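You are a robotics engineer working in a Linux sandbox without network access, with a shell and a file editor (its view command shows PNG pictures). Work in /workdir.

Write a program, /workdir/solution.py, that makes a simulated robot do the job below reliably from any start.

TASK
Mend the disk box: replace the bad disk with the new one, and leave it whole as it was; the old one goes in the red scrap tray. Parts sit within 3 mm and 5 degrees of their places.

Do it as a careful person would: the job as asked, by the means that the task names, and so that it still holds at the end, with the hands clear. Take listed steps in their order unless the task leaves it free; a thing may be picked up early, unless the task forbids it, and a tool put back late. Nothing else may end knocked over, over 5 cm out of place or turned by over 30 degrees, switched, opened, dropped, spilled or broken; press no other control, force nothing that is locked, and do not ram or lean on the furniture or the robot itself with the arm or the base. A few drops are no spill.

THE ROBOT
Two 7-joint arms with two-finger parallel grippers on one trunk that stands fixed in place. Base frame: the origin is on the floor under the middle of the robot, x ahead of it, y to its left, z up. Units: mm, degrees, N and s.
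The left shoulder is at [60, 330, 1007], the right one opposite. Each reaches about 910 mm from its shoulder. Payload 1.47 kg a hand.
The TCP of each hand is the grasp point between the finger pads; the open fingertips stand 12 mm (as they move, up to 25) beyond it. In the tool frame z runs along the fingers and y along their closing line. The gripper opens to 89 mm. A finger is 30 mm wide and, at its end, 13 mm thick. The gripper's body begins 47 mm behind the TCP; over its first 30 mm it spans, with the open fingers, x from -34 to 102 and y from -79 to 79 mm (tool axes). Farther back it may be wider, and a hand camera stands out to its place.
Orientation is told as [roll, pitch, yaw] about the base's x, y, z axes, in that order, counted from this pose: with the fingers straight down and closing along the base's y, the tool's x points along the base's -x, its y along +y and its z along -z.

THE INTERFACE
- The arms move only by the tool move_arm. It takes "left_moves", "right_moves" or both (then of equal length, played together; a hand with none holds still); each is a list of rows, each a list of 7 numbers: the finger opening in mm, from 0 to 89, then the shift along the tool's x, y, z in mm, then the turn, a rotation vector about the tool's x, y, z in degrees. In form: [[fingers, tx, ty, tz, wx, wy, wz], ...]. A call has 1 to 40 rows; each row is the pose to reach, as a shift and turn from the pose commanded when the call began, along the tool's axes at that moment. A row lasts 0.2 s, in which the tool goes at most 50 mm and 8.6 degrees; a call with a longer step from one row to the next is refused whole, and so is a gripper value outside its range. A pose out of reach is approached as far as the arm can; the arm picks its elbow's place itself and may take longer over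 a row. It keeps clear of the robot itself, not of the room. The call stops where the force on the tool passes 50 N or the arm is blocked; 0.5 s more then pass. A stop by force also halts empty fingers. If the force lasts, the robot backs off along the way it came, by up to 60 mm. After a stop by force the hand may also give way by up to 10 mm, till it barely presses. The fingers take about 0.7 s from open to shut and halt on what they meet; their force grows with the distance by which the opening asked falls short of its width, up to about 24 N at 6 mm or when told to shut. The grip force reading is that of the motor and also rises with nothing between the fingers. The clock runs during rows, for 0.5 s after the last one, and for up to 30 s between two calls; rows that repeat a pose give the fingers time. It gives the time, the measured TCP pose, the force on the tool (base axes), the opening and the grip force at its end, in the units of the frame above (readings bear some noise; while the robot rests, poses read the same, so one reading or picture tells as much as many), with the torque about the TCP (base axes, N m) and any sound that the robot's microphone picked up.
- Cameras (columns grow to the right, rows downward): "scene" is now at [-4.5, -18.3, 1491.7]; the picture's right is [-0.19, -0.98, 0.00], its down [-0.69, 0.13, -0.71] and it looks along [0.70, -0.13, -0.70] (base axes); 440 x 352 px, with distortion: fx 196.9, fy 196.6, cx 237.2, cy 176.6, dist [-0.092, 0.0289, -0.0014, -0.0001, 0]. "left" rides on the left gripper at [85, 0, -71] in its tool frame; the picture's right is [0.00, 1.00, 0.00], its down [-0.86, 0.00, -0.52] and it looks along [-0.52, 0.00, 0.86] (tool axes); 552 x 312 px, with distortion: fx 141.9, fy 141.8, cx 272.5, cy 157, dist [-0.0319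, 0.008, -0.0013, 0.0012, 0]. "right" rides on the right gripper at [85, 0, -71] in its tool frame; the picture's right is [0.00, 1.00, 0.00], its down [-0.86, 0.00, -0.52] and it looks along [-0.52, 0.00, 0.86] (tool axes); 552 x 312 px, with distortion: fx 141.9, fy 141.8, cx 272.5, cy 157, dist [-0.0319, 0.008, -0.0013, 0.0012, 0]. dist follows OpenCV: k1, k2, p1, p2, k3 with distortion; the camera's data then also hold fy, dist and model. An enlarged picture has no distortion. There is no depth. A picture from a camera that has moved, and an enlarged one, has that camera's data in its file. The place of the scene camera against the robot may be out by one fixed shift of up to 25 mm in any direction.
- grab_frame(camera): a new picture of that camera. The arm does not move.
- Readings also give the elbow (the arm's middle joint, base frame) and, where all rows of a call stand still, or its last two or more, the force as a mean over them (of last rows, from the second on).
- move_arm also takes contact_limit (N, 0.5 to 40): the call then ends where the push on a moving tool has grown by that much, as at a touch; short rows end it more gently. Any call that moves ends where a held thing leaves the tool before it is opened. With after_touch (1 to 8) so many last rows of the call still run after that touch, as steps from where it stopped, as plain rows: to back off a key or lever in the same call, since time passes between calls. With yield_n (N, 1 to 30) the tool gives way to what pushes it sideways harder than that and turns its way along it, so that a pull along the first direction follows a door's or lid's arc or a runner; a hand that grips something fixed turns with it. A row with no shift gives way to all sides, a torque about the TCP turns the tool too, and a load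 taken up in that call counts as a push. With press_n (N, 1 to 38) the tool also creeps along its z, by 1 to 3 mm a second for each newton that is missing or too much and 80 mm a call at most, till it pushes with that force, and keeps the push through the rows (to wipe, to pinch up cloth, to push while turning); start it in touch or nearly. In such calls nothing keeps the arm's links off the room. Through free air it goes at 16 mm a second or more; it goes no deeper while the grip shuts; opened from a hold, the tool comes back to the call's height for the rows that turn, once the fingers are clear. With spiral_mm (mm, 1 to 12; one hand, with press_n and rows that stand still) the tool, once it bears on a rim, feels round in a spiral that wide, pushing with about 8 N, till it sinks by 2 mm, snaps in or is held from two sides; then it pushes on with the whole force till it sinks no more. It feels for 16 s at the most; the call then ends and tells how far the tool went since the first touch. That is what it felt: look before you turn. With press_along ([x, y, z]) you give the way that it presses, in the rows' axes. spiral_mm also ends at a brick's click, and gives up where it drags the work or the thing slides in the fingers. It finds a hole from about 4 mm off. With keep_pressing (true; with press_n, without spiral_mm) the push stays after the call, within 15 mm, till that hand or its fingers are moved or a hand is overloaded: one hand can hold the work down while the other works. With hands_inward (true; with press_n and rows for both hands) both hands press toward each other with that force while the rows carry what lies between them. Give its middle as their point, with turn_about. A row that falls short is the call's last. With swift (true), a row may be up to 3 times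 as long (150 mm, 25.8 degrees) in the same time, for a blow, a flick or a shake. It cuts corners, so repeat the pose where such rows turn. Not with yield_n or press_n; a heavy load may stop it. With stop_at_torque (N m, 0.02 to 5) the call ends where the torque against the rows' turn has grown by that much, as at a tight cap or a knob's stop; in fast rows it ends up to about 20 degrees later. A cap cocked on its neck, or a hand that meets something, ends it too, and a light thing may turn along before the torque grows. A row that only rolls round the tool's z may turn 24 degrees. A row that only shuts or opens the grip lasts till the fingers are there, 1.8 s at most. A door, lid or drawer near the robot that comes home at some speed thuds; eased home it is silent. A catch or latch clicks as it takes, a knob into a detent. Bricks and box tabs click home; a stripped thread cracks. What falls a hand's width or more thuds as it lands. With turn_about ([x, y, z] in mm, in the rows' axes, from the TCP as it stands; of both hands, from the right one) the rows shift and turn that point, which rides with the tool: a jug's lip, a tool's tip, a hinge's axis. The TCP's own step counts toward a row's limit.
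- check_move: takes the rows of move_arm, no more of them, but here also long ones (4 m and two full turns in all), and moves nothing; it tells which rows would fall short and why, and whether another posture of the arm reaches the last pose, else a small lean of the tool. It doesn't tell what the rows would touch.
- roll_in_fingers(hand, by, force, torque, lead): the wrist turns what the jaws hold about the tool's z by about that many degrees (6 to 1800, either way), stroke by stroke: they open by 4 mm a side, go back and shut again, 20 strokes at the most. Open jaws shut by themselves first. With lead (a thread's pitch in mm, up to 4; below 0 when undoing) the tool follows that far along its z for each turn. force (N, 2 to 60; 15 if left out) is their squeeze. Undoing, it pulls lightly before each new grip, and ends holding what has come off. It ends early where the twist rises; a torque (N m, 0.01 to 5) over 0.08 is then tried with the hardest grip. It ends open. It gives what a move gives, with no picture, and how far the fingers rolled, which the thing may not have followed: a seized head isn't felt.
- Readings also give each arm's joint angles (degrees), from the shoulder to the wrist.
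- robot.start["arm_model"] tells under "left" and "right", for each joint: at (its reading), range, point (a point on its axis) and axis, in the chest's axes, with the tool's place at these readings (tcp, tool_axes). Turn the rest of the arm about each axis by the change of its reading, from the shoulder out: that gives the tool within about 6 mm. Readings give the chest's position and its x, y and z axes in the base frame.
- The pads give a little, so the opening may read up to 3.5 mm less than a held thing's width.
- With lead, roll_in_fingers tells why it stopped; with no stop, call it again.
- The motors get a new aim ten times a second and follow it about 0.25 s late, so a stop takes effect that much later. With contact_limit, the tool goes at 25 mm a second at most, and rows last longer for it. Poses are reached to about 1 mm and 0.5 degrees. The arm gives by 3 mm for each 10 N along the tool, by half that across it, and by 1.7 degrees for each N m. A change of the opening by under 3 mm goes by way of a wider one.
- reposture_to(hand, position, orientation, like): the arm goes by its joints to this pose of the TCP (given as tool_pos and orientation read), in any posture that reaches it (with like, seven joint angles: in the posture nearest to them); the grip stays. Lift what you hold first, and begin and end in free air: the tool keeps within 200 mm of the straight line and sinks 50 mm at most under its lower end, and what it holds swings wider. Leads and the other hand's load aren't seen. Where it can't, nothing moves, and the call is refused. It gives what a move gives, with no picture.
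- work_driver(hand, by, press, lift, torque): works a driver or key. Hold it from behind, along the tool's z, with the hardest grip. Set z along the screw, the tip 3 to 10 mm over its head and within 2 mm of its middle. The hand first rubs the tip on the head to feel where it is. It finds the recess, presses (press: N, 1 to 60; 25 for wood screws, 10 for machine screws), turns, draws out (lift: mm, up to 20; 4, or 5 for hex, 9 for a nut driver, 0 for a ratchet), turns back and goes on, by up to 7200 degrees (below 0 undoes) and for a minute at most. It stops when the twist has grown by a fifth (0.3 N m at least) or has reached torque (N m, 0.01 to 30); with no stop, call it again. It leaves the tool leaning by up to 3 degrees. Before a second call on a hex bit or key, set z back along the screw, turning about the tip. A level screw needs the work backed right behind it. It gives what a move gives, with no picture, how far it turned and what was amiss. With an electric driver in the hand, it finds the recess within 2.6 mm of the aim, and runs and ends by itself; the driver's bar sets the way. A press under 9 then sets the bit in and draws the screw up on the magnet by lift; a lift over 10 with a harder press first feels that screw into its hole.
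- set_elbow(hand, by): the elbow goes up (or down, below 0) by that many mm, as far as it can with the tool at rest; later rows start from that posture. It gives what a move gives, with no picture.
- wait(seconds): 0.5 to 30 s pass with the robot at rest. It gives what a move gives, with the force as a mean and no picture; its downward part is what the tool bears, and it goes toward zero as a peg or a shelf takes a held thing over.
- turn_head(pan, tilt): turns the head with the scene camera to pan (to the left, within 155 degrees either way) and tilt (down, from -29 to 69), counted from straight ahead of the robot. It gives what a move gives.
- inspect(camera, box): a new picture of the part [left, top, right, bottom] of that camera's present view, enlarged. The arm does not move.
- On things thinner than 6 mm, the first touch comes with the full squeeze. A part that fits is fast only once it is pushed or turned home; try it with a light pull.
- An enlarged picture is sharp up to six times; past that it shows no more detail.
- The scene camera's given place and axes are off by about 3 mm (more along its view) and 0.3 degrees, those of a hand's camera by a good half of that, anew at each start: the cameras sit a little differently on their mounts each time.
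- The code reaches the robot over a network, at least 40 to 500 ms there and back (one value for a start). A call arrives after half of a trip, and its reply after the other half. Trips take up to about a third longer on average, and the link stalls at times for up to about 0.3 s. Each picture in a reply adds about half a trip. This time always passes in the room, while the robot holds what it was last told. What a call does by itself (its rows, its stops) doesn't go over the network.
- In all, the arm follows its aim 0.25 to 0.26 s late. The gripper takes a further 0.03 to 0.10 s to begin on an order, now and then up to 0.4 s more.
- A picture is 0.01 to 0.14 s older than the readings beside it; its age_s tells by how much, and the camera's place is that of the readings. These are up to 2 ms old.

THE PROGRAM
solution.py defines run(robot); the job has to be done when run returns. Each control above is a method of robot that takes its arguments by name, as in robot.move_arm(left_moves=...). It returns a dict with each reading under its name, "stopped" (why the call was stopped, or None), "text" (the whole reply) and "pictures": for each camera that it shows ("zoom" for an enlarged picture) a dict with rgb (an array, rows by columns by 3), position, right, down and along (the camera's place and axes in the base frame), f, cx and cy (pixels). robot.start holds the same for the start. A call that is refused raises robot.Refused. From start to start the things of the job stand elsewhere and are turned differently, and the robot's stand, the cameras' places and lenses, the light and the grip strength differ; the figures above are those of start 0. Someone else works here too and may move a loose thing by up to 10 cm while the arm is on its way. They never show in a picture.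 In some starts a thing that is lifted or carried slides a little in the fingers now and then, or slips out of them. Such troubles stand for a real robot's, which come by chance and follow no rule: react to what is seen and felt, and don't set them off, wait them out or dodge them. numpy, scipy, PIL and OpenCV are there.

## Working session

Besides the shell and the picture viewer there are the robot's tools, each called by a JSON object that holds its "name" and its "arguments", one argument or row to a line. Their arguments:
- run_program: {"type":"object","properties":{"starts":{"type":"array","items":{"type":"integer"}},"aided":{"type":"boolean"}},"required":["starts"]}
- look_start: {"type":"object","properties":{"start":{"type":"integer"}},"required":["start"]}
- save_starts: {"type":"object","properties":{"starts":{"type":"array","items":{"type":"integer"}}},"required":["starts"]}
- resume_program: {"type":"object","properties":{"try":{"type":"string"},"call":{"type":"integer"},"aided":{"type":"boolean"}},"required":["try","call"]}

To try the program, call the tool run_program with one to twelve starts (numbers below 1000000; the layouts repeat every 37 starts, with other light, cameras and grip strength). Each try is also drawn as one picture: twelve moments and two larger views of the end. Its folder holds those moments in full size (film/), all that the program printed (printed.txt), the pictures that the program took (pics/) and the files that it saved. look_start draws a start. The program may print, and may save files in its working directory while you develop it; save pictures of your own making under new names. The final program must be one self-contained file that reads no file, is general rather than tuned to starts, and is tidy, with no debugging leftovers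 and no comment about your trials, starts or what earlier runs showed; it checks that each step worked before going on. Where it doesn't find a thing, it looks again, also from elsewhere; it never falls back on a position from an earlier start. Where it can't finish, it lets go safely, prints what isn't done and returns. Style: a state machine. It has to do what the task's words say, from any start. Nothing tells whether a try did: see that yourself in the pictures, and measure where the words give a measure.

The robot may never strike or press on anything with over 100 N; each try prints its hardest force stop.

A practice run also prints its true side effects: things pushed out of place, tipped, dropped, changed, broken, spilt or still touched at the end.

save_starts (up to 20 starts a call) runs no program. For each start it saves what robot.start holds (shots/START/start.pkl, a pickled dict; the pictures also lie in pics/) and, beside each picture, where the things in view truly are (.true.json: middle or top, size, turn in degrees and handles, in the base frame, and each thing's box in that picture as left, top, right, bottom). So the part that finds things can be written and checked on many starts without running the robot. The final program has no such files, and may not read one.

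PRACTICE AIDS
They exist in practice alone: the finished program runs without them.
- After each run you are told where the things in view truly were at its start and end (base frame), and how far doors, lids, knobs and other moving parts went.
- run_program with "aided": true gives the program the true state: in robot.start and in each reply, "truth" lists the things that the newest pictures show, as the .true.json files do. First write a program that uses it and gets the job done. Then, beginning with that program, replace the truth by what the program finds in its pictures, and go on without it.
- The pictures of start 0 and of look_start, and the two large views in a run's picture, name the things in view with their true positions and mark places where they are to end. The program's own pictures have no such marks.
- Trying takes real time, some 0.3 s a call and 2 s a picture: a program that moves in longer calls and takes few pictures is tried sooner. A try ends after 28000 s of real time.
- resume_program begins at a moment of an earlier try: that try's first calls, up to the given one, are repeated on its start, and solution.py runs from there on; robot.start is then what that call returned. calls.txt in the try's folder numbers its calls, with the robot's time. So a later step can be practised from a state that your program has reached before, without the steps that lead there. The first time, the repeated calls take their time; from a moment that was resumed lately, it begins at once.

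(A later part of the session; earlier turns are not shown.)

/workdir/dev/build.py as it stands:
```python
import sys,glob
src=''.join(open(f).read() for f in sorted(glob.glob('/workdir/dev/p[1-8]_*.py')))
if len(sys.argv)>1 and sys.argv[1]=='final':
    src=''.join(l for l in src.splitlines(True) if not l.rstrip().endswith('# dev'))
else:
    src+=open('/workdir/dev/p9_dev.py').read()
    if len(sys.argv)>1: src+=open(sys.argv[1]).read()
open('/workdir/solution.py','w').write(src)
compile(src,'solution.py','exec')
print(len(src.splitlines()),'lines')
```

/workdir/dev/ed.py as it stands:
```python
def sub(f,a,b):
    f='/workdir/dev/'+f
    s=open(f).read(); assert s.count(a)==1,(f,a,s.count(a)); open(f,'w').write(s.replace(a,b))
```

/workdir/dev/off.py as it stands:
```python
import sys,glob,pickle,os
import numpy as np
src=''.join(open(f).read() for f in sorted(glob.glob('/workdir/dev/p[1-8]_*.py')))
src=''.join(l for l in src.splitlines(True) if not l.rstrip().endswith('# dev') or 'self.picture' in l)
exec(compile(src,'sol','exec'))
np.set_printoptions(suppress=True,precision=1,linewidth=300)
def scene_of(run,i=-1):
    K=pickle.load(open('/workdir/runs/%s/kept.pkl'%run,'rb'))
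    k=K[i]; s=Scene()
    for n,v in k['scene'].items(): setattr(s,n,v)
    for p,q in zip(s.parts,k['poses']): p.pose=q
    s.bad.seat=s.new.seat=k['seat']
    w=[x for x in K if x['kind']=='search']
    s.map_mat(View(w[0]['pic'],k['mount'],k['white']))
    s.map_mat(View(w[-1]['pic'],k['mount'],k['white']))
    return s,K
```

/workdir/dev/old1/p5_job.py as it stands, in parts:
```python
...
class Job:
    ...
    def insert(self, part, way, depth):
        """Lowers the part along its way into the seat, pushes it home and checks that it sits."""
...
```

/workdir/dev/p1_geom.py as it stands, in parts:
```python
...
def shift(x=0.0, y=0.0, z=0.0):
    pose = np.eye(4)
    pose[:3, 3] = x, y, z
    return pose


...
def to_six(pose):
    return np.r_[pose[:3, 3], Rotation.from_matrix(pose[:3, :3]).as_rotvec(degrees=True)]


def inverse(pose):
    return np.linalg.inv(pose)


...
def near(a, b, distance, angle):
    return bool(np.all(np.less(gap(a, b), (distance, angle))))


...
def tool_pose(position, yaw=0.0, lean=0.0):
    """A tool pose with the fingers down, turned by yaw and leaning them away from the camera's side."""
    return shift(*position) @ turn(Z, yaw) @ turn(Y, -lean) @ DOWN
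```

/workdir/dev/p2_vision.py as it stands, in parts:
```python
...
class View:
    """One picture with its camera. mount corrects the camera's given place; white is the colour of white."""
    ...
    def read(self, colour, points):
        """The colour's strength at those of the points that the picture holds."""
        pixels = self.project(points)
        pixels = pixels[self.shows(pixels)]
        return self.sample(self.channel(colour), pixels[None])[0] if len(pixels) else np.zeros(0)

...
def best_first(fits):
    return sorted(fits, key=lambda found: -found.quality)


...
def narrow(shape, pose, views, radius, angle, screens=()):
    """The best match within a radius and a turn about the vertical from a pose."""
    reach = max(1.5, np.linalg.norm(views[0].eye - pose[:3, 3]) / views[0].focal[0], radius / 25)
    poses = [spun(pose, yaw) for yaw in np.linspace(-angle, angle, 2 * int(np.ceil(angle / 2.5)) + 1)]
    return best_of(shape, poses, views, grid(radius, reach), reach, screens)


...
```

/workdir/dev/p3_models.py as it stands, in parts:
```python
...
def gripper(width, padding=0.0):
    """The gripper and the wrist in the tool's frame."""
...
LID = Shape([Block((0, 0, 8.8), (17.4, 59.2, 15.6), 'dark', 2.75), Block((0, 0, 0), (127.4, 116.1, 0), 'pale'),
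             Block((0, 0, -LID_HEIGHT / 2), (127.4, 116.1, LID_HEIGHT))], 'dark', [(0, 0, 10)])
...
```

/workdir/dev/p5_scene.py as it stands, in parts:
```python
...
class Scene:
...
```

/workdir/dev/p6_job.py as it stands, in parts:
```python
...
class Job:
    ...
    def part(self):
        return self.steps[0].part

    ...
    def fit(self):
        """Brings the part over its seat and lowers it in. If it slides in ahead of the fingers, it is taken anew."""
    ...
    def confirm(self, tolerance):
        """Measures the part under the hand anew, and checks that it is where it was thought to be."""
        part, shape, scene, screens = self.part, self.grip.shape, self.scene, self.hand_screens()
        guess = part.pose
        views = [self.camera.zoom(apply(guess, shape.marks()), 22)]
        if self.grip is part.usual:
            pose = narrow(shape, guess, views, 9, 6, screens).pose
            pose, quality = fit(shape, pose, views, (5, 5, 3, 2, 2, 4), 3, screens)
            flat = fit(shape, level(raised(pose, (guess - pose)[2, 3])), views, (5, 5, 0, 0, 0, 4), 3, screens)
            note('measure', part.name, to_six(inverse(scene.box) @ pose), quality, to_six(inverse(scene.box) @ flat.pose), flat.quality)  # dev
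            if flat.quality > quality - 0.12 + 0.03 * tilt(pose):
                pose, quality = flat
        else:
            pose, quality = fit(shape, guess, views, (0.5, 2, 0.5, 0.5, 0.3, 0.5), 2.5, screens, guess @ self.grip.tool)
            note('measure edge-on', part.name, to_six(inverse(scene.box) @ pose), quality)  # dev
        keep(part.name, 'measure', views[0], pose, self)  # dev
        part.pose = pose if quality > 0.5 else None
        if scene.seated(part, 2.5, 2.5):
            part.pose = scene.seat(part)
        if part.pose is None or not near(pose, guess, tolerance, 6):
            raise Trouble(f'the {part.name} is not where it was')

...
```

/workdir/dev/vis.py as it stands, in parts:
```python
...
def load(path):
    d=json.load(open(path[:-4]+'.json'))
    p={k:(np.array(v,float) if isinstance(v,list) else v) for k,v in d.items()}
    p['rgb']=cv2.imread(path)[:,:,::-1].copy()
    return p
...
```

{"name": "run_program", "arguments": {
  "starts": [12,13,14,15,16,17,18,19,20,21,22,23]
}}

```text
start 12: the program ran to its end; ended at 430 s after 200 calls; force stops 0; side effects: none; picture: runs/032_start12/film.png
truly, at the start (base frame, mm): new disk middle [725.0, -315.0, 818.0], turned -90.0 degrees; disk box lid middle [675.0, -180.0, 897.0], turned -90.0 degrees; scrap tray top [665.0, -22.0, 744.0], turned -90.0 degrees; green lead middle [625.0, 108.0, 743.0]; red scrap tray middle [665.0, -22.0, 760.0], turned -90.0 degrees; yellow lead middle [625.0, 200.0, 743.0]
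truly, at the end (base frame, mm): new disk middle [675.0, -204.0, 826.0], turned -90.0 degrees; disk box lid middle [675.0, -180.0, 897.0], turned -91.0 degrees; bad disk middle [662.0, -21.0, 754.0], turned 6.0 degrees; scrap tray top [665.0, -22.0, 744.0], turned -90.0 degrees; disk box middle [675.0, -180.0, 806.0], turned -90.0 degrees
The disk box is mended.

start 13: the program ran to its end; ended at 346 s after 194 calls; force stops 0; side effects: none; picture: runs/032_start13/film.png
truly, at the start (base frame, mm): new disk middle [725.0, -315.0, 818.0], turned -90.0 degrees; disk box lid middle [675.0, -180.0, 897.0], turned -90.0 degrees; scrap tray top [665.0, -22.0, 744.0], turned -90.0 degrees; green lead middle [625.0, 108.0, 743.0]
truly, at the end (base frame, mm): new disk middle [675.0, -204.0, 826.0], turned -90.0 degrees; disk box lid middle [675.0, -180.0, 897.0], turned -90.0 degrees; bad disk middle [664.0, -19.0, 754.0], turned 6.0 degrees; scrap tray top [665.0, -22.0, 744.0], turned -90.0 degrees; disk box middle [675.0, -180.0, 806.0], turned -90.0 degrees
The disk box is mended.

start 14: the program ran to its end; ended at 459 s after 212 calls; force stops 0; side effects: none; picture: runs/032_start14/film.png
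truly, at the start (base frame, mm): new disk middle [725.0, -315.0, 818.0], turned -90.0 degrees; disk box lid middle [675.0, -180.0, 897.0], turned -90.0 degrees; scrap tray top [665.0, -22.0, 744.0], turned -90.0 degrees; disk box middle [675.0, -180.0, 806.0], turned -90.0 degrees
truly, at the end (base frame, mm): new disk middle [675.0, -204.0, 826.0], turned -90.0 degrees; disk box lid middle [675.0, -180.0, 897.0], turned -90.0 degrees; bad disk middle [661.0, -21.0, 754.0], turned 4.0 degrees; scrap tray top [665.0, -22.0, 744.0], turned -90.0 degrees; disk box middle [675.0, -180.0, 806.0], turned -90.0 degrees
Trouble in trying to put the lid back: the lid is not where it was.
The disk box is mended.

start 15: the program ran to its end; ended at 437 s after 218 calls; force stops 0; side effects: none; picture: runs/032_start15/film.png
truly, at the start (base frame, mm): new disk middle [725.0, -315.0, 818.0], turned -90.0 degrees; disk box lid middle [675.0, -180.0, 897.0], turned -90.0 degrees; scrap tray top [665.0, -22.0, 744.0], turned -90.0 degrees; disk box middle [675.0, -180.0, 806.0], turned -90.0 degrees
truly, at the end (base frame, mm): new disk middle [675.0, -204.0, 826.0], turned -90.0 degrees; disk box lid middle [675.0, -180.0, 897.0], turned -90.0 degrees; bad disk middle [662.0, -22.0, 754.0], turned 8.0 degrees; scrap tray top [665.0, -22.0, 744.0], turned -90.0 degrees; disk box middle [675.0, -180.0, 806.0], turned -90.0 degrees
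Trouble in trying to put the lid back: the lid is not where it was.
The disk box is mended.

start 16: the program ran to its end; ended at 475 s after 236 calls; force stops 0; side effects: none; picture: runs/032_start16/film.png
truly, at the start (base frame, mm): new disk middle [725.0, -315.0, 818.0], turned -90.0 degrees; disk box lid middle [675.0, -180.0, 897.0], turned -90.0 degrees; scrap tray top [665.0, -22.0, 744.0], turned -90.0 degrees; green lead middle [625.0, 108.0, 743.0]
truly, at the end (base frame, mm): new disk middle [675.0, -204.0, 826.0], turned -90.0 degrees; disk box lid middle [675.0, -180.0, 897.0], turned -90.0 degrees; bad disk middle [663.0, -21.0, 754.0], turned 5.0 degrees; scrap tray top [665.0, -22.0, 744.0], turned -90.0 degrees; disk box middle [675.0, -180.0, 806.0], turned -90.0 degrees
Trouble in trying to put the lid back: the lid is not where it was.
Trouble in trying to put the lid back: the lid is blocked on its way in.
The disk box is mended.

start 17: the program ran to its end; ended at 361 s after 191 calls; force stops 0; side effects: none; picture: runs/032_start17/film.png
truly, at the start (base frame, mm): new disk middle [725.0, -315.0, 818.0], turned -90.0 degrees; disk box lid middle [675.0, -180.0, 897.0], turned -90.0 degrees; scrap tray top [665.0, -22.0, 744.0], turned -90.0 degrees; green lead middle [625.0, 108.0, 743.0]; yellow lead middle [625.0, 200.0, 743.0]; red scrap tray middle [665.0, -22.0, 760.0], turned -90.0 degrees
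truly, at the end (base frame, mm): new disk middle [675.0, -204.0, 826.0], turned -90.0 degrees; disk box lid middle [675.0, -180.0, 897.0], turned -90.0 degrees; bad disk middle [662.0, -19.0, 754.0], turned 3.0 degrees; scrap tray top [665.0, -22.0, 744.0], turned -90.0 degrees; disk box middle [675.0, -180.0, 806.0], turned -90.0 degrees
The disk box is mended.

start 18: the program ran to its end; ended at 473 s after 275 calls; force stops 0; side effects: none; picture: runs/032_start18/film.png
truly, at the start (base frame, mm): new disk middle [775.0, -365.0, 818.0], turned -90.0 degrees; disk box lid middle [725.0, -230.0, 897.0], turned -90.0 degrees; scrap tray top [715.0, -72.0, 744.0], turned -90.0 degrees
truly, at the end (base frame, mm): new disk middle [724.0, -255.0, 826.0], turned -90.0 degrees; disk box lid middle [724.0, -231.0, 897.0], turned -90.0 degrees; bad disk middle [708.0, -70.0, 754.0], turned 4.0 degrees; scrap tray top [715.0, -72.0, 744.0], turned -90.0 degrees; disk box middle [724.0, -231.0, 806.0], turned -90.0 degrees
Trouble in trying to fit the new disk: the part slipped out of the fingers.
Trouble in trying to fit the new disk: the new disk is not fast in its place.
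The disk box is mended.

start 19: the program ran to its end; ended at 521 s after 273 calls; force stops 0; side effects: none; picture: runs/032_start19/film.png
truly, at the start (base frame, mm): new disk middle [725.0, -315.0, 818.0], turned -90.0 degrees; disk box lid middle [675.0, -180.0, 897.0], turned -90.0 degrees; scrap tray top [665.0, -22.0, 744.0], turned -90.0 degrees; green lead middle [625.0, 108.0, 743.0]
truly, at the end (base frame, mm): new disk middle [674.0, -205.0, 826.0], turned -90.0 degrees; disk box lid middle [675.0, -181.0, 897.0], turned -90.0 degrees; bad disk middle [664.0, -21.0, 754.0], turned 5.0 degrees; scrap tray top [665.0, -22.0, 744.0], turned -90.0 degrees; disk box middle [675.0, -181.0, 806.0], turned -90.0 degrees
Trouble in trying to take off the lid: the lid has slid down in the fingers.
Trouble in trying to take off the lid: the part slipped out of the fingers.
Trouble in trying to put the bad disk in the scrap tray: the bad disk has slid down in the fingers.
The disk box is mended.

start 20: the program ran to its end; ended at 350 s after 197 calls; force stops 0; side effects: none; picture: runs/032_start20/film.png
truly, at the start (base frame, mm): new disk middle [725.0, -365.0, 818.0], turned -90.0 degrees; disk box lid middle [675.0, -230.0, 897.0], turned -90.0 degrees; scrap tray top [665.0, -72.0, 744.0], turned -90.0 degrees; disk box middle [675.0, -230.0, 806.0], turned -90.0 degrees
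truly, at the end (base frame, mm): new disk middle [675.0, -254.0, 826.0], turned -90.0 degrees; disk box lid middle [675.0, -230.0, 897.0], turned -91.0 degrees; bad disk middle [664.0, -73.0, 754.0], turned 8.0 degrees; scrap tray top [665.0, -72.0, 744.0], turned -90.0 degrees; disk box middle [675.0, -230.0, 806.0], turned -90.0 degrees
The disk box is mended.

start 21: the program ran to its end; ended at 342 s after 187 calls; force stops 0; side effects: none; picture: runs/032_start21/film.png
truly, at the start (base frame, mm): new disk middle [725.0, -315.0, 818.0], turned -90.0 degrees; disk box lid middle [675.0, -180.0, 897.0], turned -90.0 degrees; scrap tray top [665.0, -22.0, 744.0], turned -90.0 degrees
truly, at the end (base frame, mm): disk box lid middle [675.0, -180.0, 897.0], turned -90.0 degrees; bad disk middle [661.0, -21.0, 754.0], turned 7.0 degrees; scrap tray top [665.0, -22.0, 744.0], turned -90.0 degrees; disk box middle [675.0, -180.0, 806.0], turned -90.0 degrees
The disk box is mended.

start 22: the program ran to its end; ended at 560 s after 287 calls; force stops 0; side effects: none; picture: runs/032_start22/film.png
truly, at the start (base frame, mm): new disk middle [775.0, -365.0, 818.0], turned -90.0 degrees; disk box lid middle [725.0, -230.0, 897.0], turned -90.0 degrees; scrap tray top [715.0, -72.0, 744.0], turned -90.0 degrees
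truly, at the end (base frame, mm): new disk middle [725.0, -255.0, 826.0], turned -90.0 degrees; disk box lid middle [725.0, -231.0, 897.0], turned -90.0 degrees; bad disk middle [717.0, -72.0, 754.0], turned 8.0 degrees; scrap tray top [715.0, -72.0, 744.0], turned -90.0 degrees; disk box middle [725.0, -231.0, 806.0], turned -90.0 degrees
Trouble in trying to put the bad disk in the scrap tray: the bad disk has slid down in the fingers.
Trouble in trying to put the bad disk in the scrap tray: the part slipped out of the fingers.
Trouble in trying to put the clamp bar back: the clamp bar has slid down in the fingers.
The disk box is mended.

start 23: the program ran to its end; ended at 344 s after 193 calls; force stops 0; side effects: none; picture: runs/032_start23/film.png
truly, at the start (base frame, mm): new disk middle [725.0, -315.0, 818.0], turned -90.0 degrees; disk box lid middle [675.0, -180.0, 897.0], turned -90.0 degrees; scrap tray top [665.0, -22.0, 744.0], turned -90.0 degrees; green lead middle [625.0, 108.0, 743.0]
truly, at the end (base frame, mm): new disk middle [675.0, -204.0, 826.0], turned -90.0 degrees; disk box lid middle [675.0, -180.0, 897.0], turned -90.0 degrees; bad disk middle [663.0, -21.0, 754.0], turned 7.0 degrees; scrap tray top [665.0, -22.0, 744.0], turned -90.0 degrees; disk box middle [675.0, -180.0, 806.0], turned -90.0 degrees
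The disk box is mended.
```

```bash
cd /workdir; ls runs/032_start21 runs/032_start21/film; ls runs/032_start21/pics | tail -14; tail -42 runs/032_start21/calls.txt | cut -c1-150
```

```text
runs/032_start21:
calls.txt
film
film.png
pics
printed.txt
solution.py

runs/032_start21/film:
00_0s.png
01_19s.png
02_48s.png
03_67s.png
04_85s.png
05_108s.png
06_141s.png
07_166s.png
08_208s.png
09_248s.png
10_293s.png
11_342s.png
191_zoom.json
191_zoom.png
195_zoom.json
195_zoom.png
196_zoom.json
196_zoom.png
199_zoom.json
199_zoom.png
202_zoom.json
202_zoom.png
218_zoom.json
218_zoom.png
220_right.json
220_right.png
146 278.5 s move_arm
147 279.7 s move_arm
148 280.9 s move_arm
149 282.1 s move_arm
150 283.3 s move_arm
151 284.5 s move_arm
152 286.3 s move_arm
153 288.3 s move_arm
154 288.4 s inspect
155 291.2 s move_arm
156 293.0 s move_arm
157 293.1 s inspect
158 294.6 s move_arm
159 297.2 s move_arm
160 297.3 s inspect
161 299.3 s move_arm
162 300.9 s move_arm
163 305.1 s move_arm
164 305.1 s inspect
165 305.9 s inspect
166 308.9 s move_arm
167 309.0 s inspect
168 311.0 s move_arm
169 315.6 s move_arm
170 315.6 s inspect
171 319.4 s move_arm
172 320.8 s move_arm
173 322.0 s move_arm
174 323.2 s move_arm
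175 324.4 s move_arm
176 325.6 s move_arm
177 326.8 s move_arm
178 327.9 s move_arm
179 329.1 s move_arm
180 330.3 s move_arm
181 331.5 s move_arm
182 332.7 s move_arm
183 334.7 s move_arm
184 336.7 s move_arm
185 336.8 s inspect
186 342.1 s move_arm
187 342.2 s grab_frame
```

View /workdir/runs/032_start21/film.png

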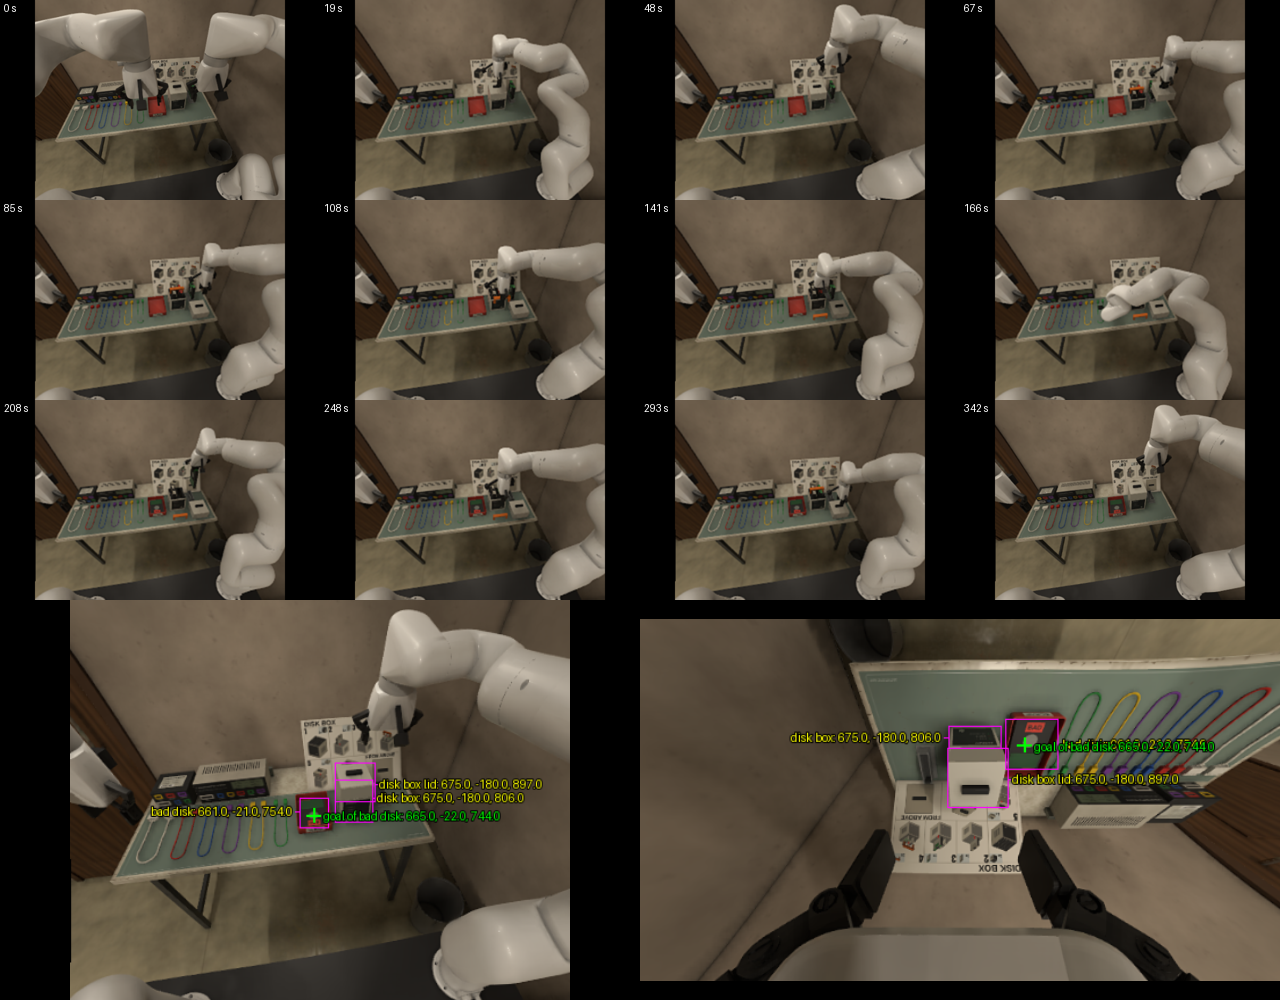

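```bash
cd /workdir; cat > dev/inside.py <<'E'
import sys,glob,json
import numpy as np, cv2
tiles=[]
for d in sorted(glob.glob('/workdir/runs/%s_start*'%sys.argv[1]),key=lambda d:int(d.split('start')[1])):
    best=None
    for f in sorted(glob.glob(d+'/pics/*_zoom.png')):
        im=cv2.imread(f); b,g,r=[im[...,i].astype(float) for i in range(3)]
        o=(np.minimum(r-g,g-b)>0.16*r+8).mean()
        if o>0.06: best=im
    t=cv2.resize(best,(320,260)) if best is not None else np.zeros((260,320,3),np.uint8)
    cv2.putText(t,d.split('start')[1],(4,20),0,0.7,(0,255,255),2); tiles.append(t)
while len(tiles)%4: tiles.append(tiles[0]*0)
cv2.imwrite('/workdir/pics/inside_%s.png'%sys.argv[1],np.vstack([np.hstack(tiles[i:i+4]) for i in range(0,len(tiles),4)]))
E
python3 dev/inside.py 032
```

```text
(no output)
```

View /workdir/pics/inside_032.png

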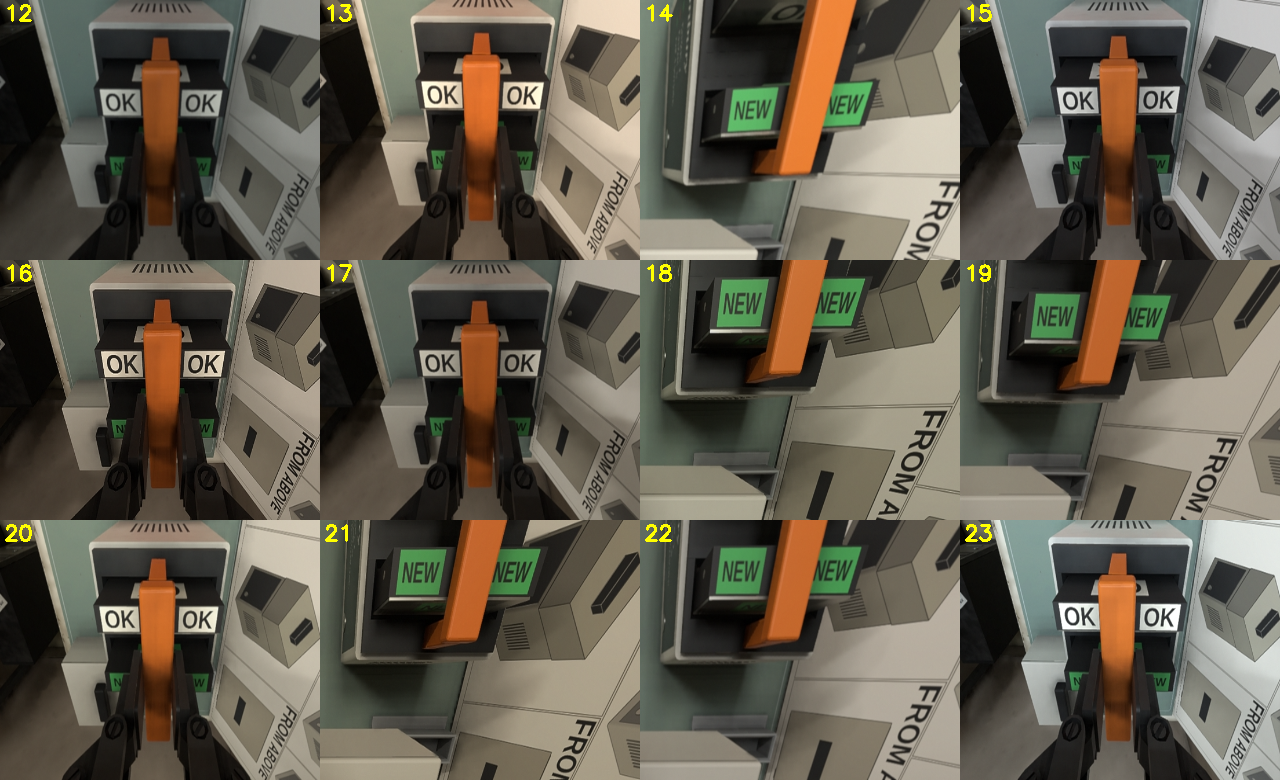

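```bash
cd /workdir; mkdir -p dev/old5; cp dev/p*.py dev/old5/; cp solution.py dev/old5/final_solution.py; cd dev; python3 build.py
```

```text
1586 lines
```

{"name": "run_program", "arguments": {
  "starts": [16,18,22],
  "aided": true
}}

```text
start 16: the program ran to its end; ended at 373 s after 193 calls; force stops 0; side effects: none; picture: runs/033_start16/film.png
truly, at the start (base frame, mm): new disk middle [725.0, -315.0, 818.0], turned -90.0 degrees; disk box lid middle [675.0, -180.0, 897.0], turned -90.0 degrees; scrap tray top [665.0, -22.0, 744.0], turned -90.0 degrees; green lead middle [625.0, 108.0, 743.0]
truly, at the end (base frame, mm): new disk middle [675.0, -204.0, 826.0], turned -90.0 degrees; disk box lid middle [675.0, -180.0, 897.0], turned -90.0 degrees; bad disk middle [663.0, -20.0, 754.0], turned 6.0 degrees; scrap tray top [665.0, -22.0, 744.0], turned -90.0 degrees; disk box middle [675.0, -180.0, 806.0], turned -90.0 degrees
The disk box is mended.

start 18: the program ran to its end; ended at 363 s after 195 calls; force stops 0; side effects: none; picture: runs/033_start18/film.png
truly, at the start (base frame, mm): new disk middle [775.0, -365.0, 818.0], turned -90.0 degrees; disk box lid middle [725.0, -230.0, 897.0], turned -90.0 degrees; scrap tray top [715.0, -72.0, 744.0], turned -90.0 degrees
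truly, at the end (base frame, mm): new disk middle [725.0, -254.0, 826.0], turned -90.0 degrees; disk box lid middle [725.0, -230.0, 897.0], turned -90.0 degrees; bad disk middle [711.0, -71.0, 754.0], turned 5.0 degrees; scrap tray top [715.0, -72.0, 744.0], turned -90.0 degrees; disk box middle [725.0, -230.0, 806.0], turned -90.0 degrees
The disk box is mended.

start 22: the program ran to its end; ended at 419 s after 223 calls; force stops 0; side effects: none; picture: runs/033_start22/film.png
truly, at the start (base frame, mm): new disk middle [775.0, -365.0, 818.0], turned -90.0 degrees; disk box lid middle [725.0, -230.0, 897.0], turned -90.0 degrees; scrap tray top [715.0, -72.0, 744.0], turned -90.0 degrees
truly, at the end (base frame, mm): new disk middle [725.0, -254.0, 826.0], turned -90.0 degrees; disk box lid middle [725.0, -230.0, 897.0], turned -90.0 degrees; bad disk middle [713.0, -72.0, 754.0], turned 7.0 degrees; scrap tray top [715.0, -72.0, 744.0], turned -90.0 degrees; disk box middle [725.0, -230.0, 806.0], turned -90.0 degrees
Trouble in trying to take off the lid: the part slipped out of the fingers.
Trouble in trying to put the lid back: the part slipped out of the fingers.
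The disk box is mended.
```

```bash
cd /workdir; tail -64 runs/032_start16/calls.txt | awk '{printf "%s %s %s; ", $1,$2,substr($4,1,4)} END{print ""}'; ls runs/032_start16/pics/*.png | tail -22 | xargs -n1 basename | tr '\n' ' '; python3 - <<'E'
import glob,cv2,numpy as np,json
fs=sorted(glob.glob('/workdir/runs/032_start16/pics/*.png'))[-20:]
T=[]
for f in fs:
    t=cv2.resize(cv2.imread(f),(256,200)); j=json.load(open(f[:-3]+'json'))
    cv2.putText(t,f.split('/')[-1][:3]+' %d %d %d'%tuple(j['position']),(3,14),0,0.45,(0,255,255),1); T.append(t)
cv2.imwrite('/workdir/pics/m16.png',np.vstack([np.hstack(T[i:i+5]) for i in range(0,20,5)]))
E
```

```text
173 349.0 insp; 174 352.4 move; 175 352.6 insp; 176 355.0 move; 177 357.2 move; 178 358.8 move; 179 359.0 insp; 180 361.5 move; 181 364.8 move; 182 365.1 insp; 183 367.4 move; 184 376.1 move; 185 381.5 move; 186 382.8 move; 187 384.3 move; 188 386.6 move; 189 390.7 move; 190 395.9 move; 191 396.1 grab; 192 396.4 insp; 193 398.0 move; 194 398.2 grab; 195 398.5 insp; 196 404.4 move; 197 404.7 insp; 198 406.9 move; 199 407.1 insp; 200 413.6 move; 201 415.6 move; 202 415.8 insp; 203 417.7 move; 204 420.5 move; 205 420.7 insp; 206 422.3 move; 207 424.0 move; 208 425.7 move; 209 430.0 move; 210 430.2 insp; 211 431.2 insp; 212 434.8 move; 213 435.0 insp; 214 437.0 move; 215 441.7 move; 216 442.0 insp; 217 443.8 move; 218 445.0 move; 219 448.1 move; 220 449.4 move; 221 450.7 move; 222 452.0 move; 223 453.3 move; 224 454.6 move; 225 455.9 move; 226 457.2 move; 227 458.5 move; 228 459.8 move; 229 461.1 move; 230 462.5 move; 231 464.6 move; 232 466.9 move; 233 467.1 insp; 234 472.4 move; 235 475.0 repo; 236 475.2 grab; 
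192_zoom.png 197_zoom.png 201_zoom.png 206_zoom.png 207_zoom.png 209_zoom.png 214_zoom.png 217_zoom.png 227_right.png 229_zoom.png 231_right.png 232_zoom.png 234_zoom.png 236_zoom.png 239_zoom.png 243_zoom.png 248_zoom.png 249_zoom.png 251_zoom.png 255_zoom.png 273_zoom.png 276_right.png 
```

View /workdir/pics/m16.png

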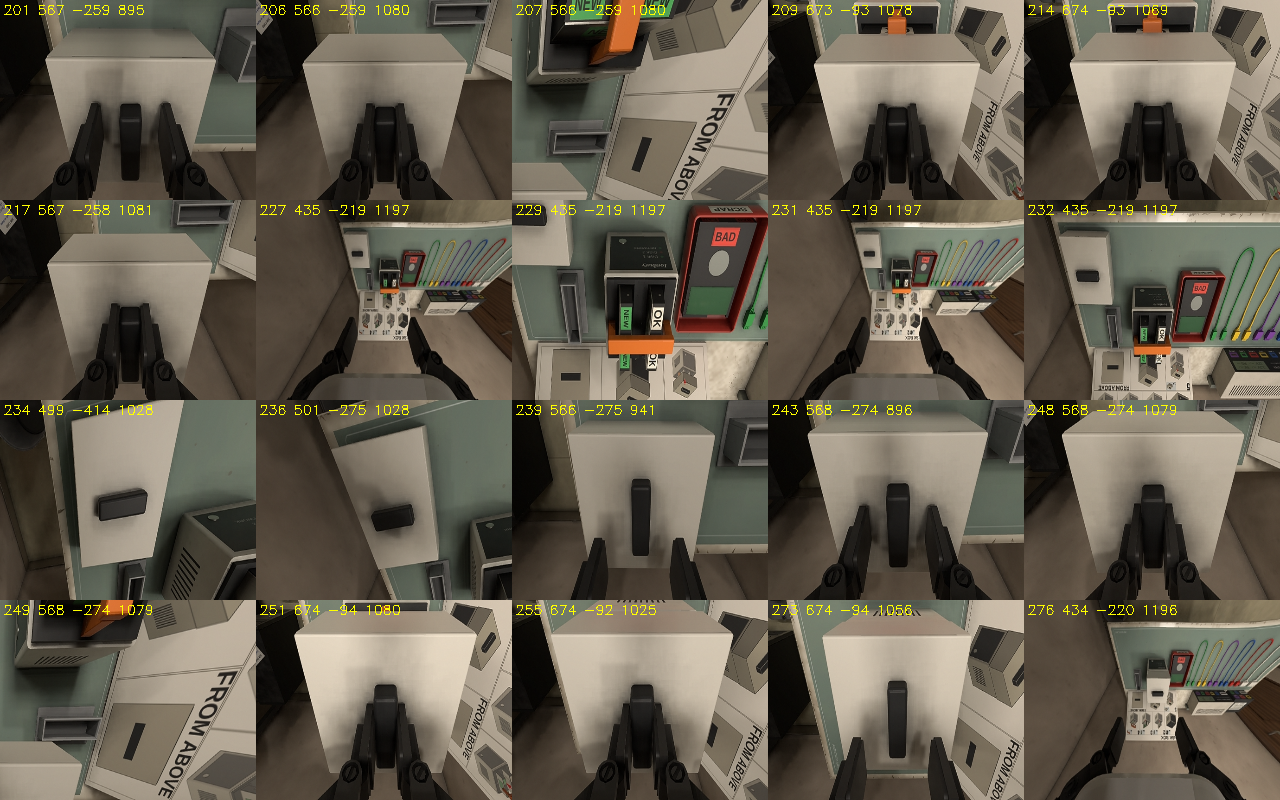

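```bash
cd /workdir; sed -n 160,180p runs/032_start16/calls.txt | awk '{printf "%s %s %s; ", $1,$2,substr($4,1,4)} END{print ""}'; cat > solution.py <<'E'
def run(robot):
    r = robot.grab_frame(camera='right')
    print(robot.start['text'][:900])
    for t in r.get('truth', []):
        if 'lid' in t['name'] or 'bar' in t['name'] or t['name'] == 'disk box':
            print({k: v for k, v in t.items() if k in ('name', 'centre', 'yaw', 'tilt', 'foot_top_z')})
E
```

```text
160 324.4 move; 161 326.6 move; 162 330.7 move; 163 333.2 move; 164 333.5 insp; 165 335.3 move; 166 338.1 move; 167 338.3 insp; 168 340.0 move; 169 341.7 move; 170 343.4 move; 171 347.7 move; 172 347.9 insp; 173 349.0 insp; 174 352.4 move; 175 352.6 insp; 176 355.0 move; 177 357.2 move; 178 358.8 move; 179 359.0 insp; 180 361.5 move; 
```

{"name": "resume_program", "arguments": {
  "try": "032_start16",
  "call": 177,
  "aided": true
}}

```text
start 16: the program ran to its end; ended at 355 s after 1 calls; force stops 0; side effects: nas lid is still touched; picture: runs/034_start16/film.png
truly, at the start (base frame, mm): new disk middle [725.0, -315.0, 818.0], turned -90.0 degrees; disk box lid middle [675.0, -180.0, 897.0], turned -90.0 degrees; scrap tray top [665.0, -22.0, 744.0], turned -90.0 degrees; green lead middle [625.0, 108.0, 743.0]
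truly, at the end (base frame, mm): good disk middle [675.0, -156.0, 826.0], turned -90.0 degrees; new disk middle [675.0, -204.0, 826.0], turned -90.0 degrees; orange clamp bar middle [675.0, -180.0, 889.0], turned -90.0 degrees; disk box lid middle [675.0, -223.0, 949.0], turned -91.0 degrees; bad disk middle [661.0, -21.0, 754.0], turned 6.0 degrees; scrap tray top [665.0, -22.0, 744.0], turned -90.0 degrees; disk box middle [675.0, -180.0, 806.0], turned -90.0 degrees; leaflet middle [900.0, -204.0, 873.0], turned -90.0 degrees; red scrap tray middle [665.0, -22.0, 760.0], turned -90.0 degrees; green plug middle [748.0, 88.0, 747.0], turned -90.0 degrees; green lead middle [625.0, 108.0, 743.0]; green plug middle [748.0, 128.0, 747.0], turned -90.0 degrees; yellow plug middle [748.0, 178.0, 747.0], turned -90.0 degrees
time_s: 354.7
left_tool_pos: [380.5, 379.1, 1131.1]
left_orientation: [-0.1, -0.2, -20.2]
left_wrist_force: [-0.8, 0.1, -0.3]
left_torque: [-0.03, -0.01, -0.02]
left_width: 88.7
left_gripper_force: 0.0
left_joint angles: [62.1, -46.4, -40.9, 114.3, -28.9, 102.2, -175.7]
left_elbow: [7.0, 510.4, 1234.2]
right_tool_pos: [675.4, -180.2, 997.1]
right_orientation: [0.2, 0.7, -90.0]
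right_wrist_force: [0.7, -0.5, 0.3]
right_torque: [0.02, 0.04, 0.01]
right_width: 17.8
right_gripper_force: 28.0
right_joint angles: [5.7, 33.9, 12.3, 65.8, -6.3, 80.6, -73.1]
right_elbow: [265.0, -296.3, 1221.5]
right joints allow a turn about the tool's z of: [260.0, -110.0]
chest position: [0.0, -0.1, 1007.0]
chest axes: [[1.0, 0.0, 0.0], [0.0, 1.0, 0.0], [0.0, 0.0, 1.0]]
head pan, tilt: [-7.9, 44.9]
stopped in row 7 (right hand): the force on the tool changed by as much as was asked; the commanded pose now lies
{'name': 'orange clamp bar', 'centre': [675.0, -180.0, 889.0], 'yaw': -90.0, 'tilt': 0, 'foot_top_z': [865.0, 913.0]}
{'name': 'disk box lid', 'centre': [675.0, -224.0, 949.0], 'yaw': -91.0, 'tilt': 1, 'foot_top_z': [909.0, 988.0]}
{'name': 'disk box', 'centre': [675.0, -180.0, 806.0], 'yaw': -90.0, 'tilt': 0, 'foot_top_z': [740.0, 872.0]}
```

```bash
cd /workdir; sed -n 140,162p runs/032_start16/calls.txt | awk '{printf "%s %s %s; ", $1,$2,substr($4,1,4)} END{print ""}'; python3 - <<'E'
import glob,cv2,numpy as np,json
fs=sorted(glob.glob('/workdir/runs/032_start16/pics/*.png'))[-29:-19]
T=[]
for f in fs:
    t=cv2.resize(cv2.imread(f),(256,200)); j=json.load(open(f[:-3]+'json'))
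    cv2.putText(t,f.split('/')[-1][:3]+' %d %d %d'%tuple(j['position']),(3,14),0,0.45,(0,255,255),1); T.append(t)
cv2.imwrite('/workdir/pics/m16b.png',np.vstack([np.hstack(T[i:i+5]) for i in range(0,10,5)]))
E
```

```text
140 289.0 insp; 141 291.1 move; 142 295.8 move; 143 296.0 insp; 144 300.1 move; 145 301.4 move; 146 302.7 move; 147 304.0 move; 148 305.3 move; 149 306.7 move; 150 308.0 move; 151 310.1 move; 152 312.3 move; 153 312.5 insp; 154 315.5 move; 155 317.4 move; 156 317.6 insp; 157 319.5 move; 158 322.3 move; 159 322.5 insp; 160 324.4 move; 161 326.6 move; 162 330.7 move; 
```

View /workdir/pics/m16b.png

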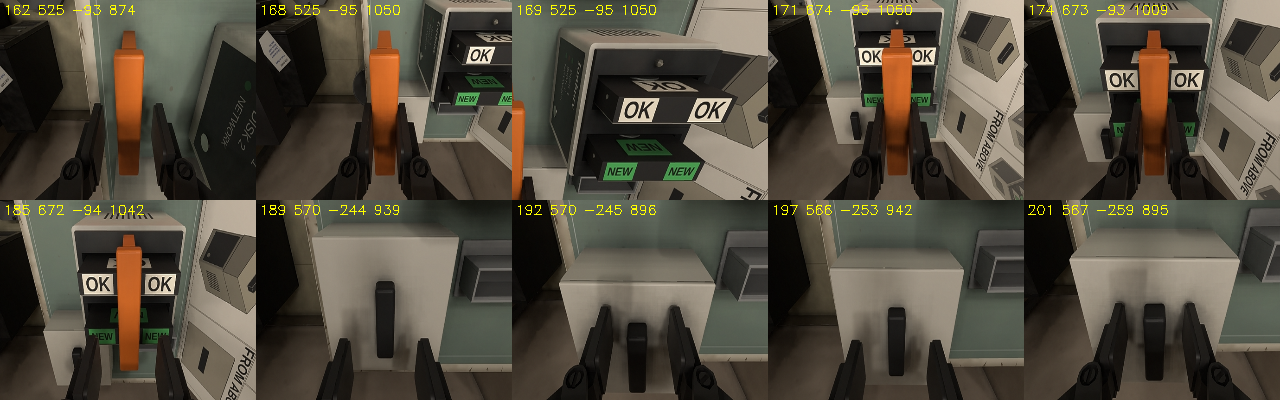

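```bash
cd /workdir/dev; cat > t19.py <<'E'
import sys,time,json
exec(open('/workdir/dev/off.py').read())
from PIL import Image
def load(f):
    j=json.load(open(f[:-3]+'json')); j['rgb']=np.asarray(Image.open(f).convert('RGB')); return j
def both(shape,guess,views,screens,R=90):
    return [fit(shape,narrow(shape,guess,views,r,6,screens).pose,views,(5,5,3,2,2,4),3,screens) for r in (9,R)]
if sys.argv[1]=='case':
    for n,y,w in ((189,-330,50),(192,-330,50),(197,-339,50),(201,-345,50)):
        p=load('/workdir/runs/032_start16/pics/%d_zoom.png'%n); v=View(p)
        tool=tool_pose(np.array(p['position'])+(0,-85,-71),-90)
        guess=shift(569,y,799); t=time.time()
        print(n,[(to_six(f.pose),round(f.quality,2)) for f in both(LID,guess,[v],[(gripper(w,2),tool)])],round(time.time()-t,1))
else:
    S=Scene(); shapes={p.name:p.shape for p in S.parts}; rng=np.random.default_rng(0); res={}
    for d in sorted(glob.glob('/workdir/runs/%s_start*'%sys.argv[1])):
        K=pickle.load(open(d+'/kept.pkl','rb')); files=sorted(glob.glob(d+'/pics/*_zoom.png'))
        pos=np.array([json.load(open(f[:-3]+'json'))['position'] for f in files])
        for k in K:
            if k['kind']!='measure': continue
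            i=np.argmin(np.linalg.norm(pos-k['given'][:3,3],axis=1)); v=View(load(files[i]),k['mount'],k['white'])
            shape=shapes[k['name']]; screens=[(gripper(k['width'],2),k['tool'])]
            a,b=both(shape,k['pose'],[v],screens)
            r=res.setdefault(k['name'],dict(n=0,false=0,moved=0,old=0,new=0)); r['n']+=1
            if b.quality>a.quality and not near(b.pose,k['pose'],4,6): r['false']+=1; print('FALSE',d[-12:],k['name'],a.quality,b.quality,to_six(inverse(k['pose'])@b.pose))
            off=rng.uniform(14,100)*rng.choice([1,-1])*(X if 'disk' in k['name'] else Y)+rng.normal(0,2,3)*(1,1,0)
            guess=k['pose']@shift(*off); a,b=both(shape,guess,[v],screens); r['moved']+=1
            ok=lambda f:f.quality>0.5 and near(f.pose,guess,10,15) and not near(f.pose,k['pose'],3,5)
            r['old']+=ok(a); r['new']+=ok(best_first([a,b])[0])
            if ok(best_first([a,b])[0]): print('MISSED',k['name'],off,a.quality,b.quality)
    print(res)
E
python3 t19.py case; python3 t19.py 031
```

```text
189 [(array([ 569.8, -330.2,  801.9,   -0.1,   -0.1,   -0.2]), np.float64(0.94)), (array([ 569.8, -330.2,  801.9,   -0.1,   -0.1,   -0.2]), np.float64(0.94))] 1.0
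192 [(array([ 566. , -338.3,  801.9,    0.2,   -0.1,   -0.7]), np.float64(0.51)), (array([ 565.8, -359.3,  802. ,   -0.1,   -0.1,   -0.7]), np.float64(0.91))] 1.2
197 [(array([ 566.1, -345.1,  802.2,    1.2,    0.1,   -0.5]), np.float64(0.62)), (array([ 565.9, -359.5,  802.3,   -0. ,    0.1,   -0.8]), np.float64(0.93))] 1.0
201 [(array([ 566.2, -343.3,  801.9,    0. ,   -0. ,   -0.7]), np.float64(0.6)), (array([ 566. , -359.3,  801.9,    0. ,   -0.1,   -0.6]), np.float64(0.83))] 0.9
MISSED new disk [-54.2   3.   -0. ] 0.8823529411764706 0.4375
MISSED new disk [-52.6  -2.    0. ] 0.8823529411764706 0.4375
{'lid': {'n': 74, 'false': 0, 'moved': 74, 'old': np.int64(7), 'new': np.int64(0)}, 'clamp bar': {'n': 72, 'false': 0, 'moved': 72, 'old': np.int64(29), 'new': 0}, 'bad disk': {'n': 24, 'false': 0, 'moved': 24, 'old': np.int64(8), 'new': np.int64(0)}, 'new disk': {'n': 36, 'false': 0, 'moved': 36, 'old': np.int64(8), 'new': 2}}
```

```bash
cd /workdir/dev; cat > /tmp/e.py <<'E'
import sys; sys.path.insert(0,'/workdir/dev')
from ed import sub
sub('p6_job.py','''        """Measures the part under the hand anew, and checks that it is where it was thought to be."""
''','''        """Measures the part under the hand anew, and checks that it is where it was thought to be.

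        It is also sought farther off, since most of its edges still match after a shift along them.
        """
''')
sub('p6_job.py','''            pose = narrow(shape, guess, views, 9, 6, screens).pose
            pose, quality = fit(shape, pose, views, (5, 5, 3, 2, 2, 4), 3, screens)
''','''            poses = [narrow(shape, guess, views, radius, 6, screens).pose for radius in (9, 90)]
            pose, quality = best_first(fit(shape, pose, views, (5, 5, 3, 2, 2, 4), 3, screens) for pose in poses)[0]
''')
sub('p6_job.py','''        part.pose = pose if quality > 0.5 else None
''','''        part.pose = pose if quality > 0.5 and near(pose, guess, 10, 15) else None
''')
E
python3 /tmp/e.py; python3 build.py
```

```text
1589 lines
```

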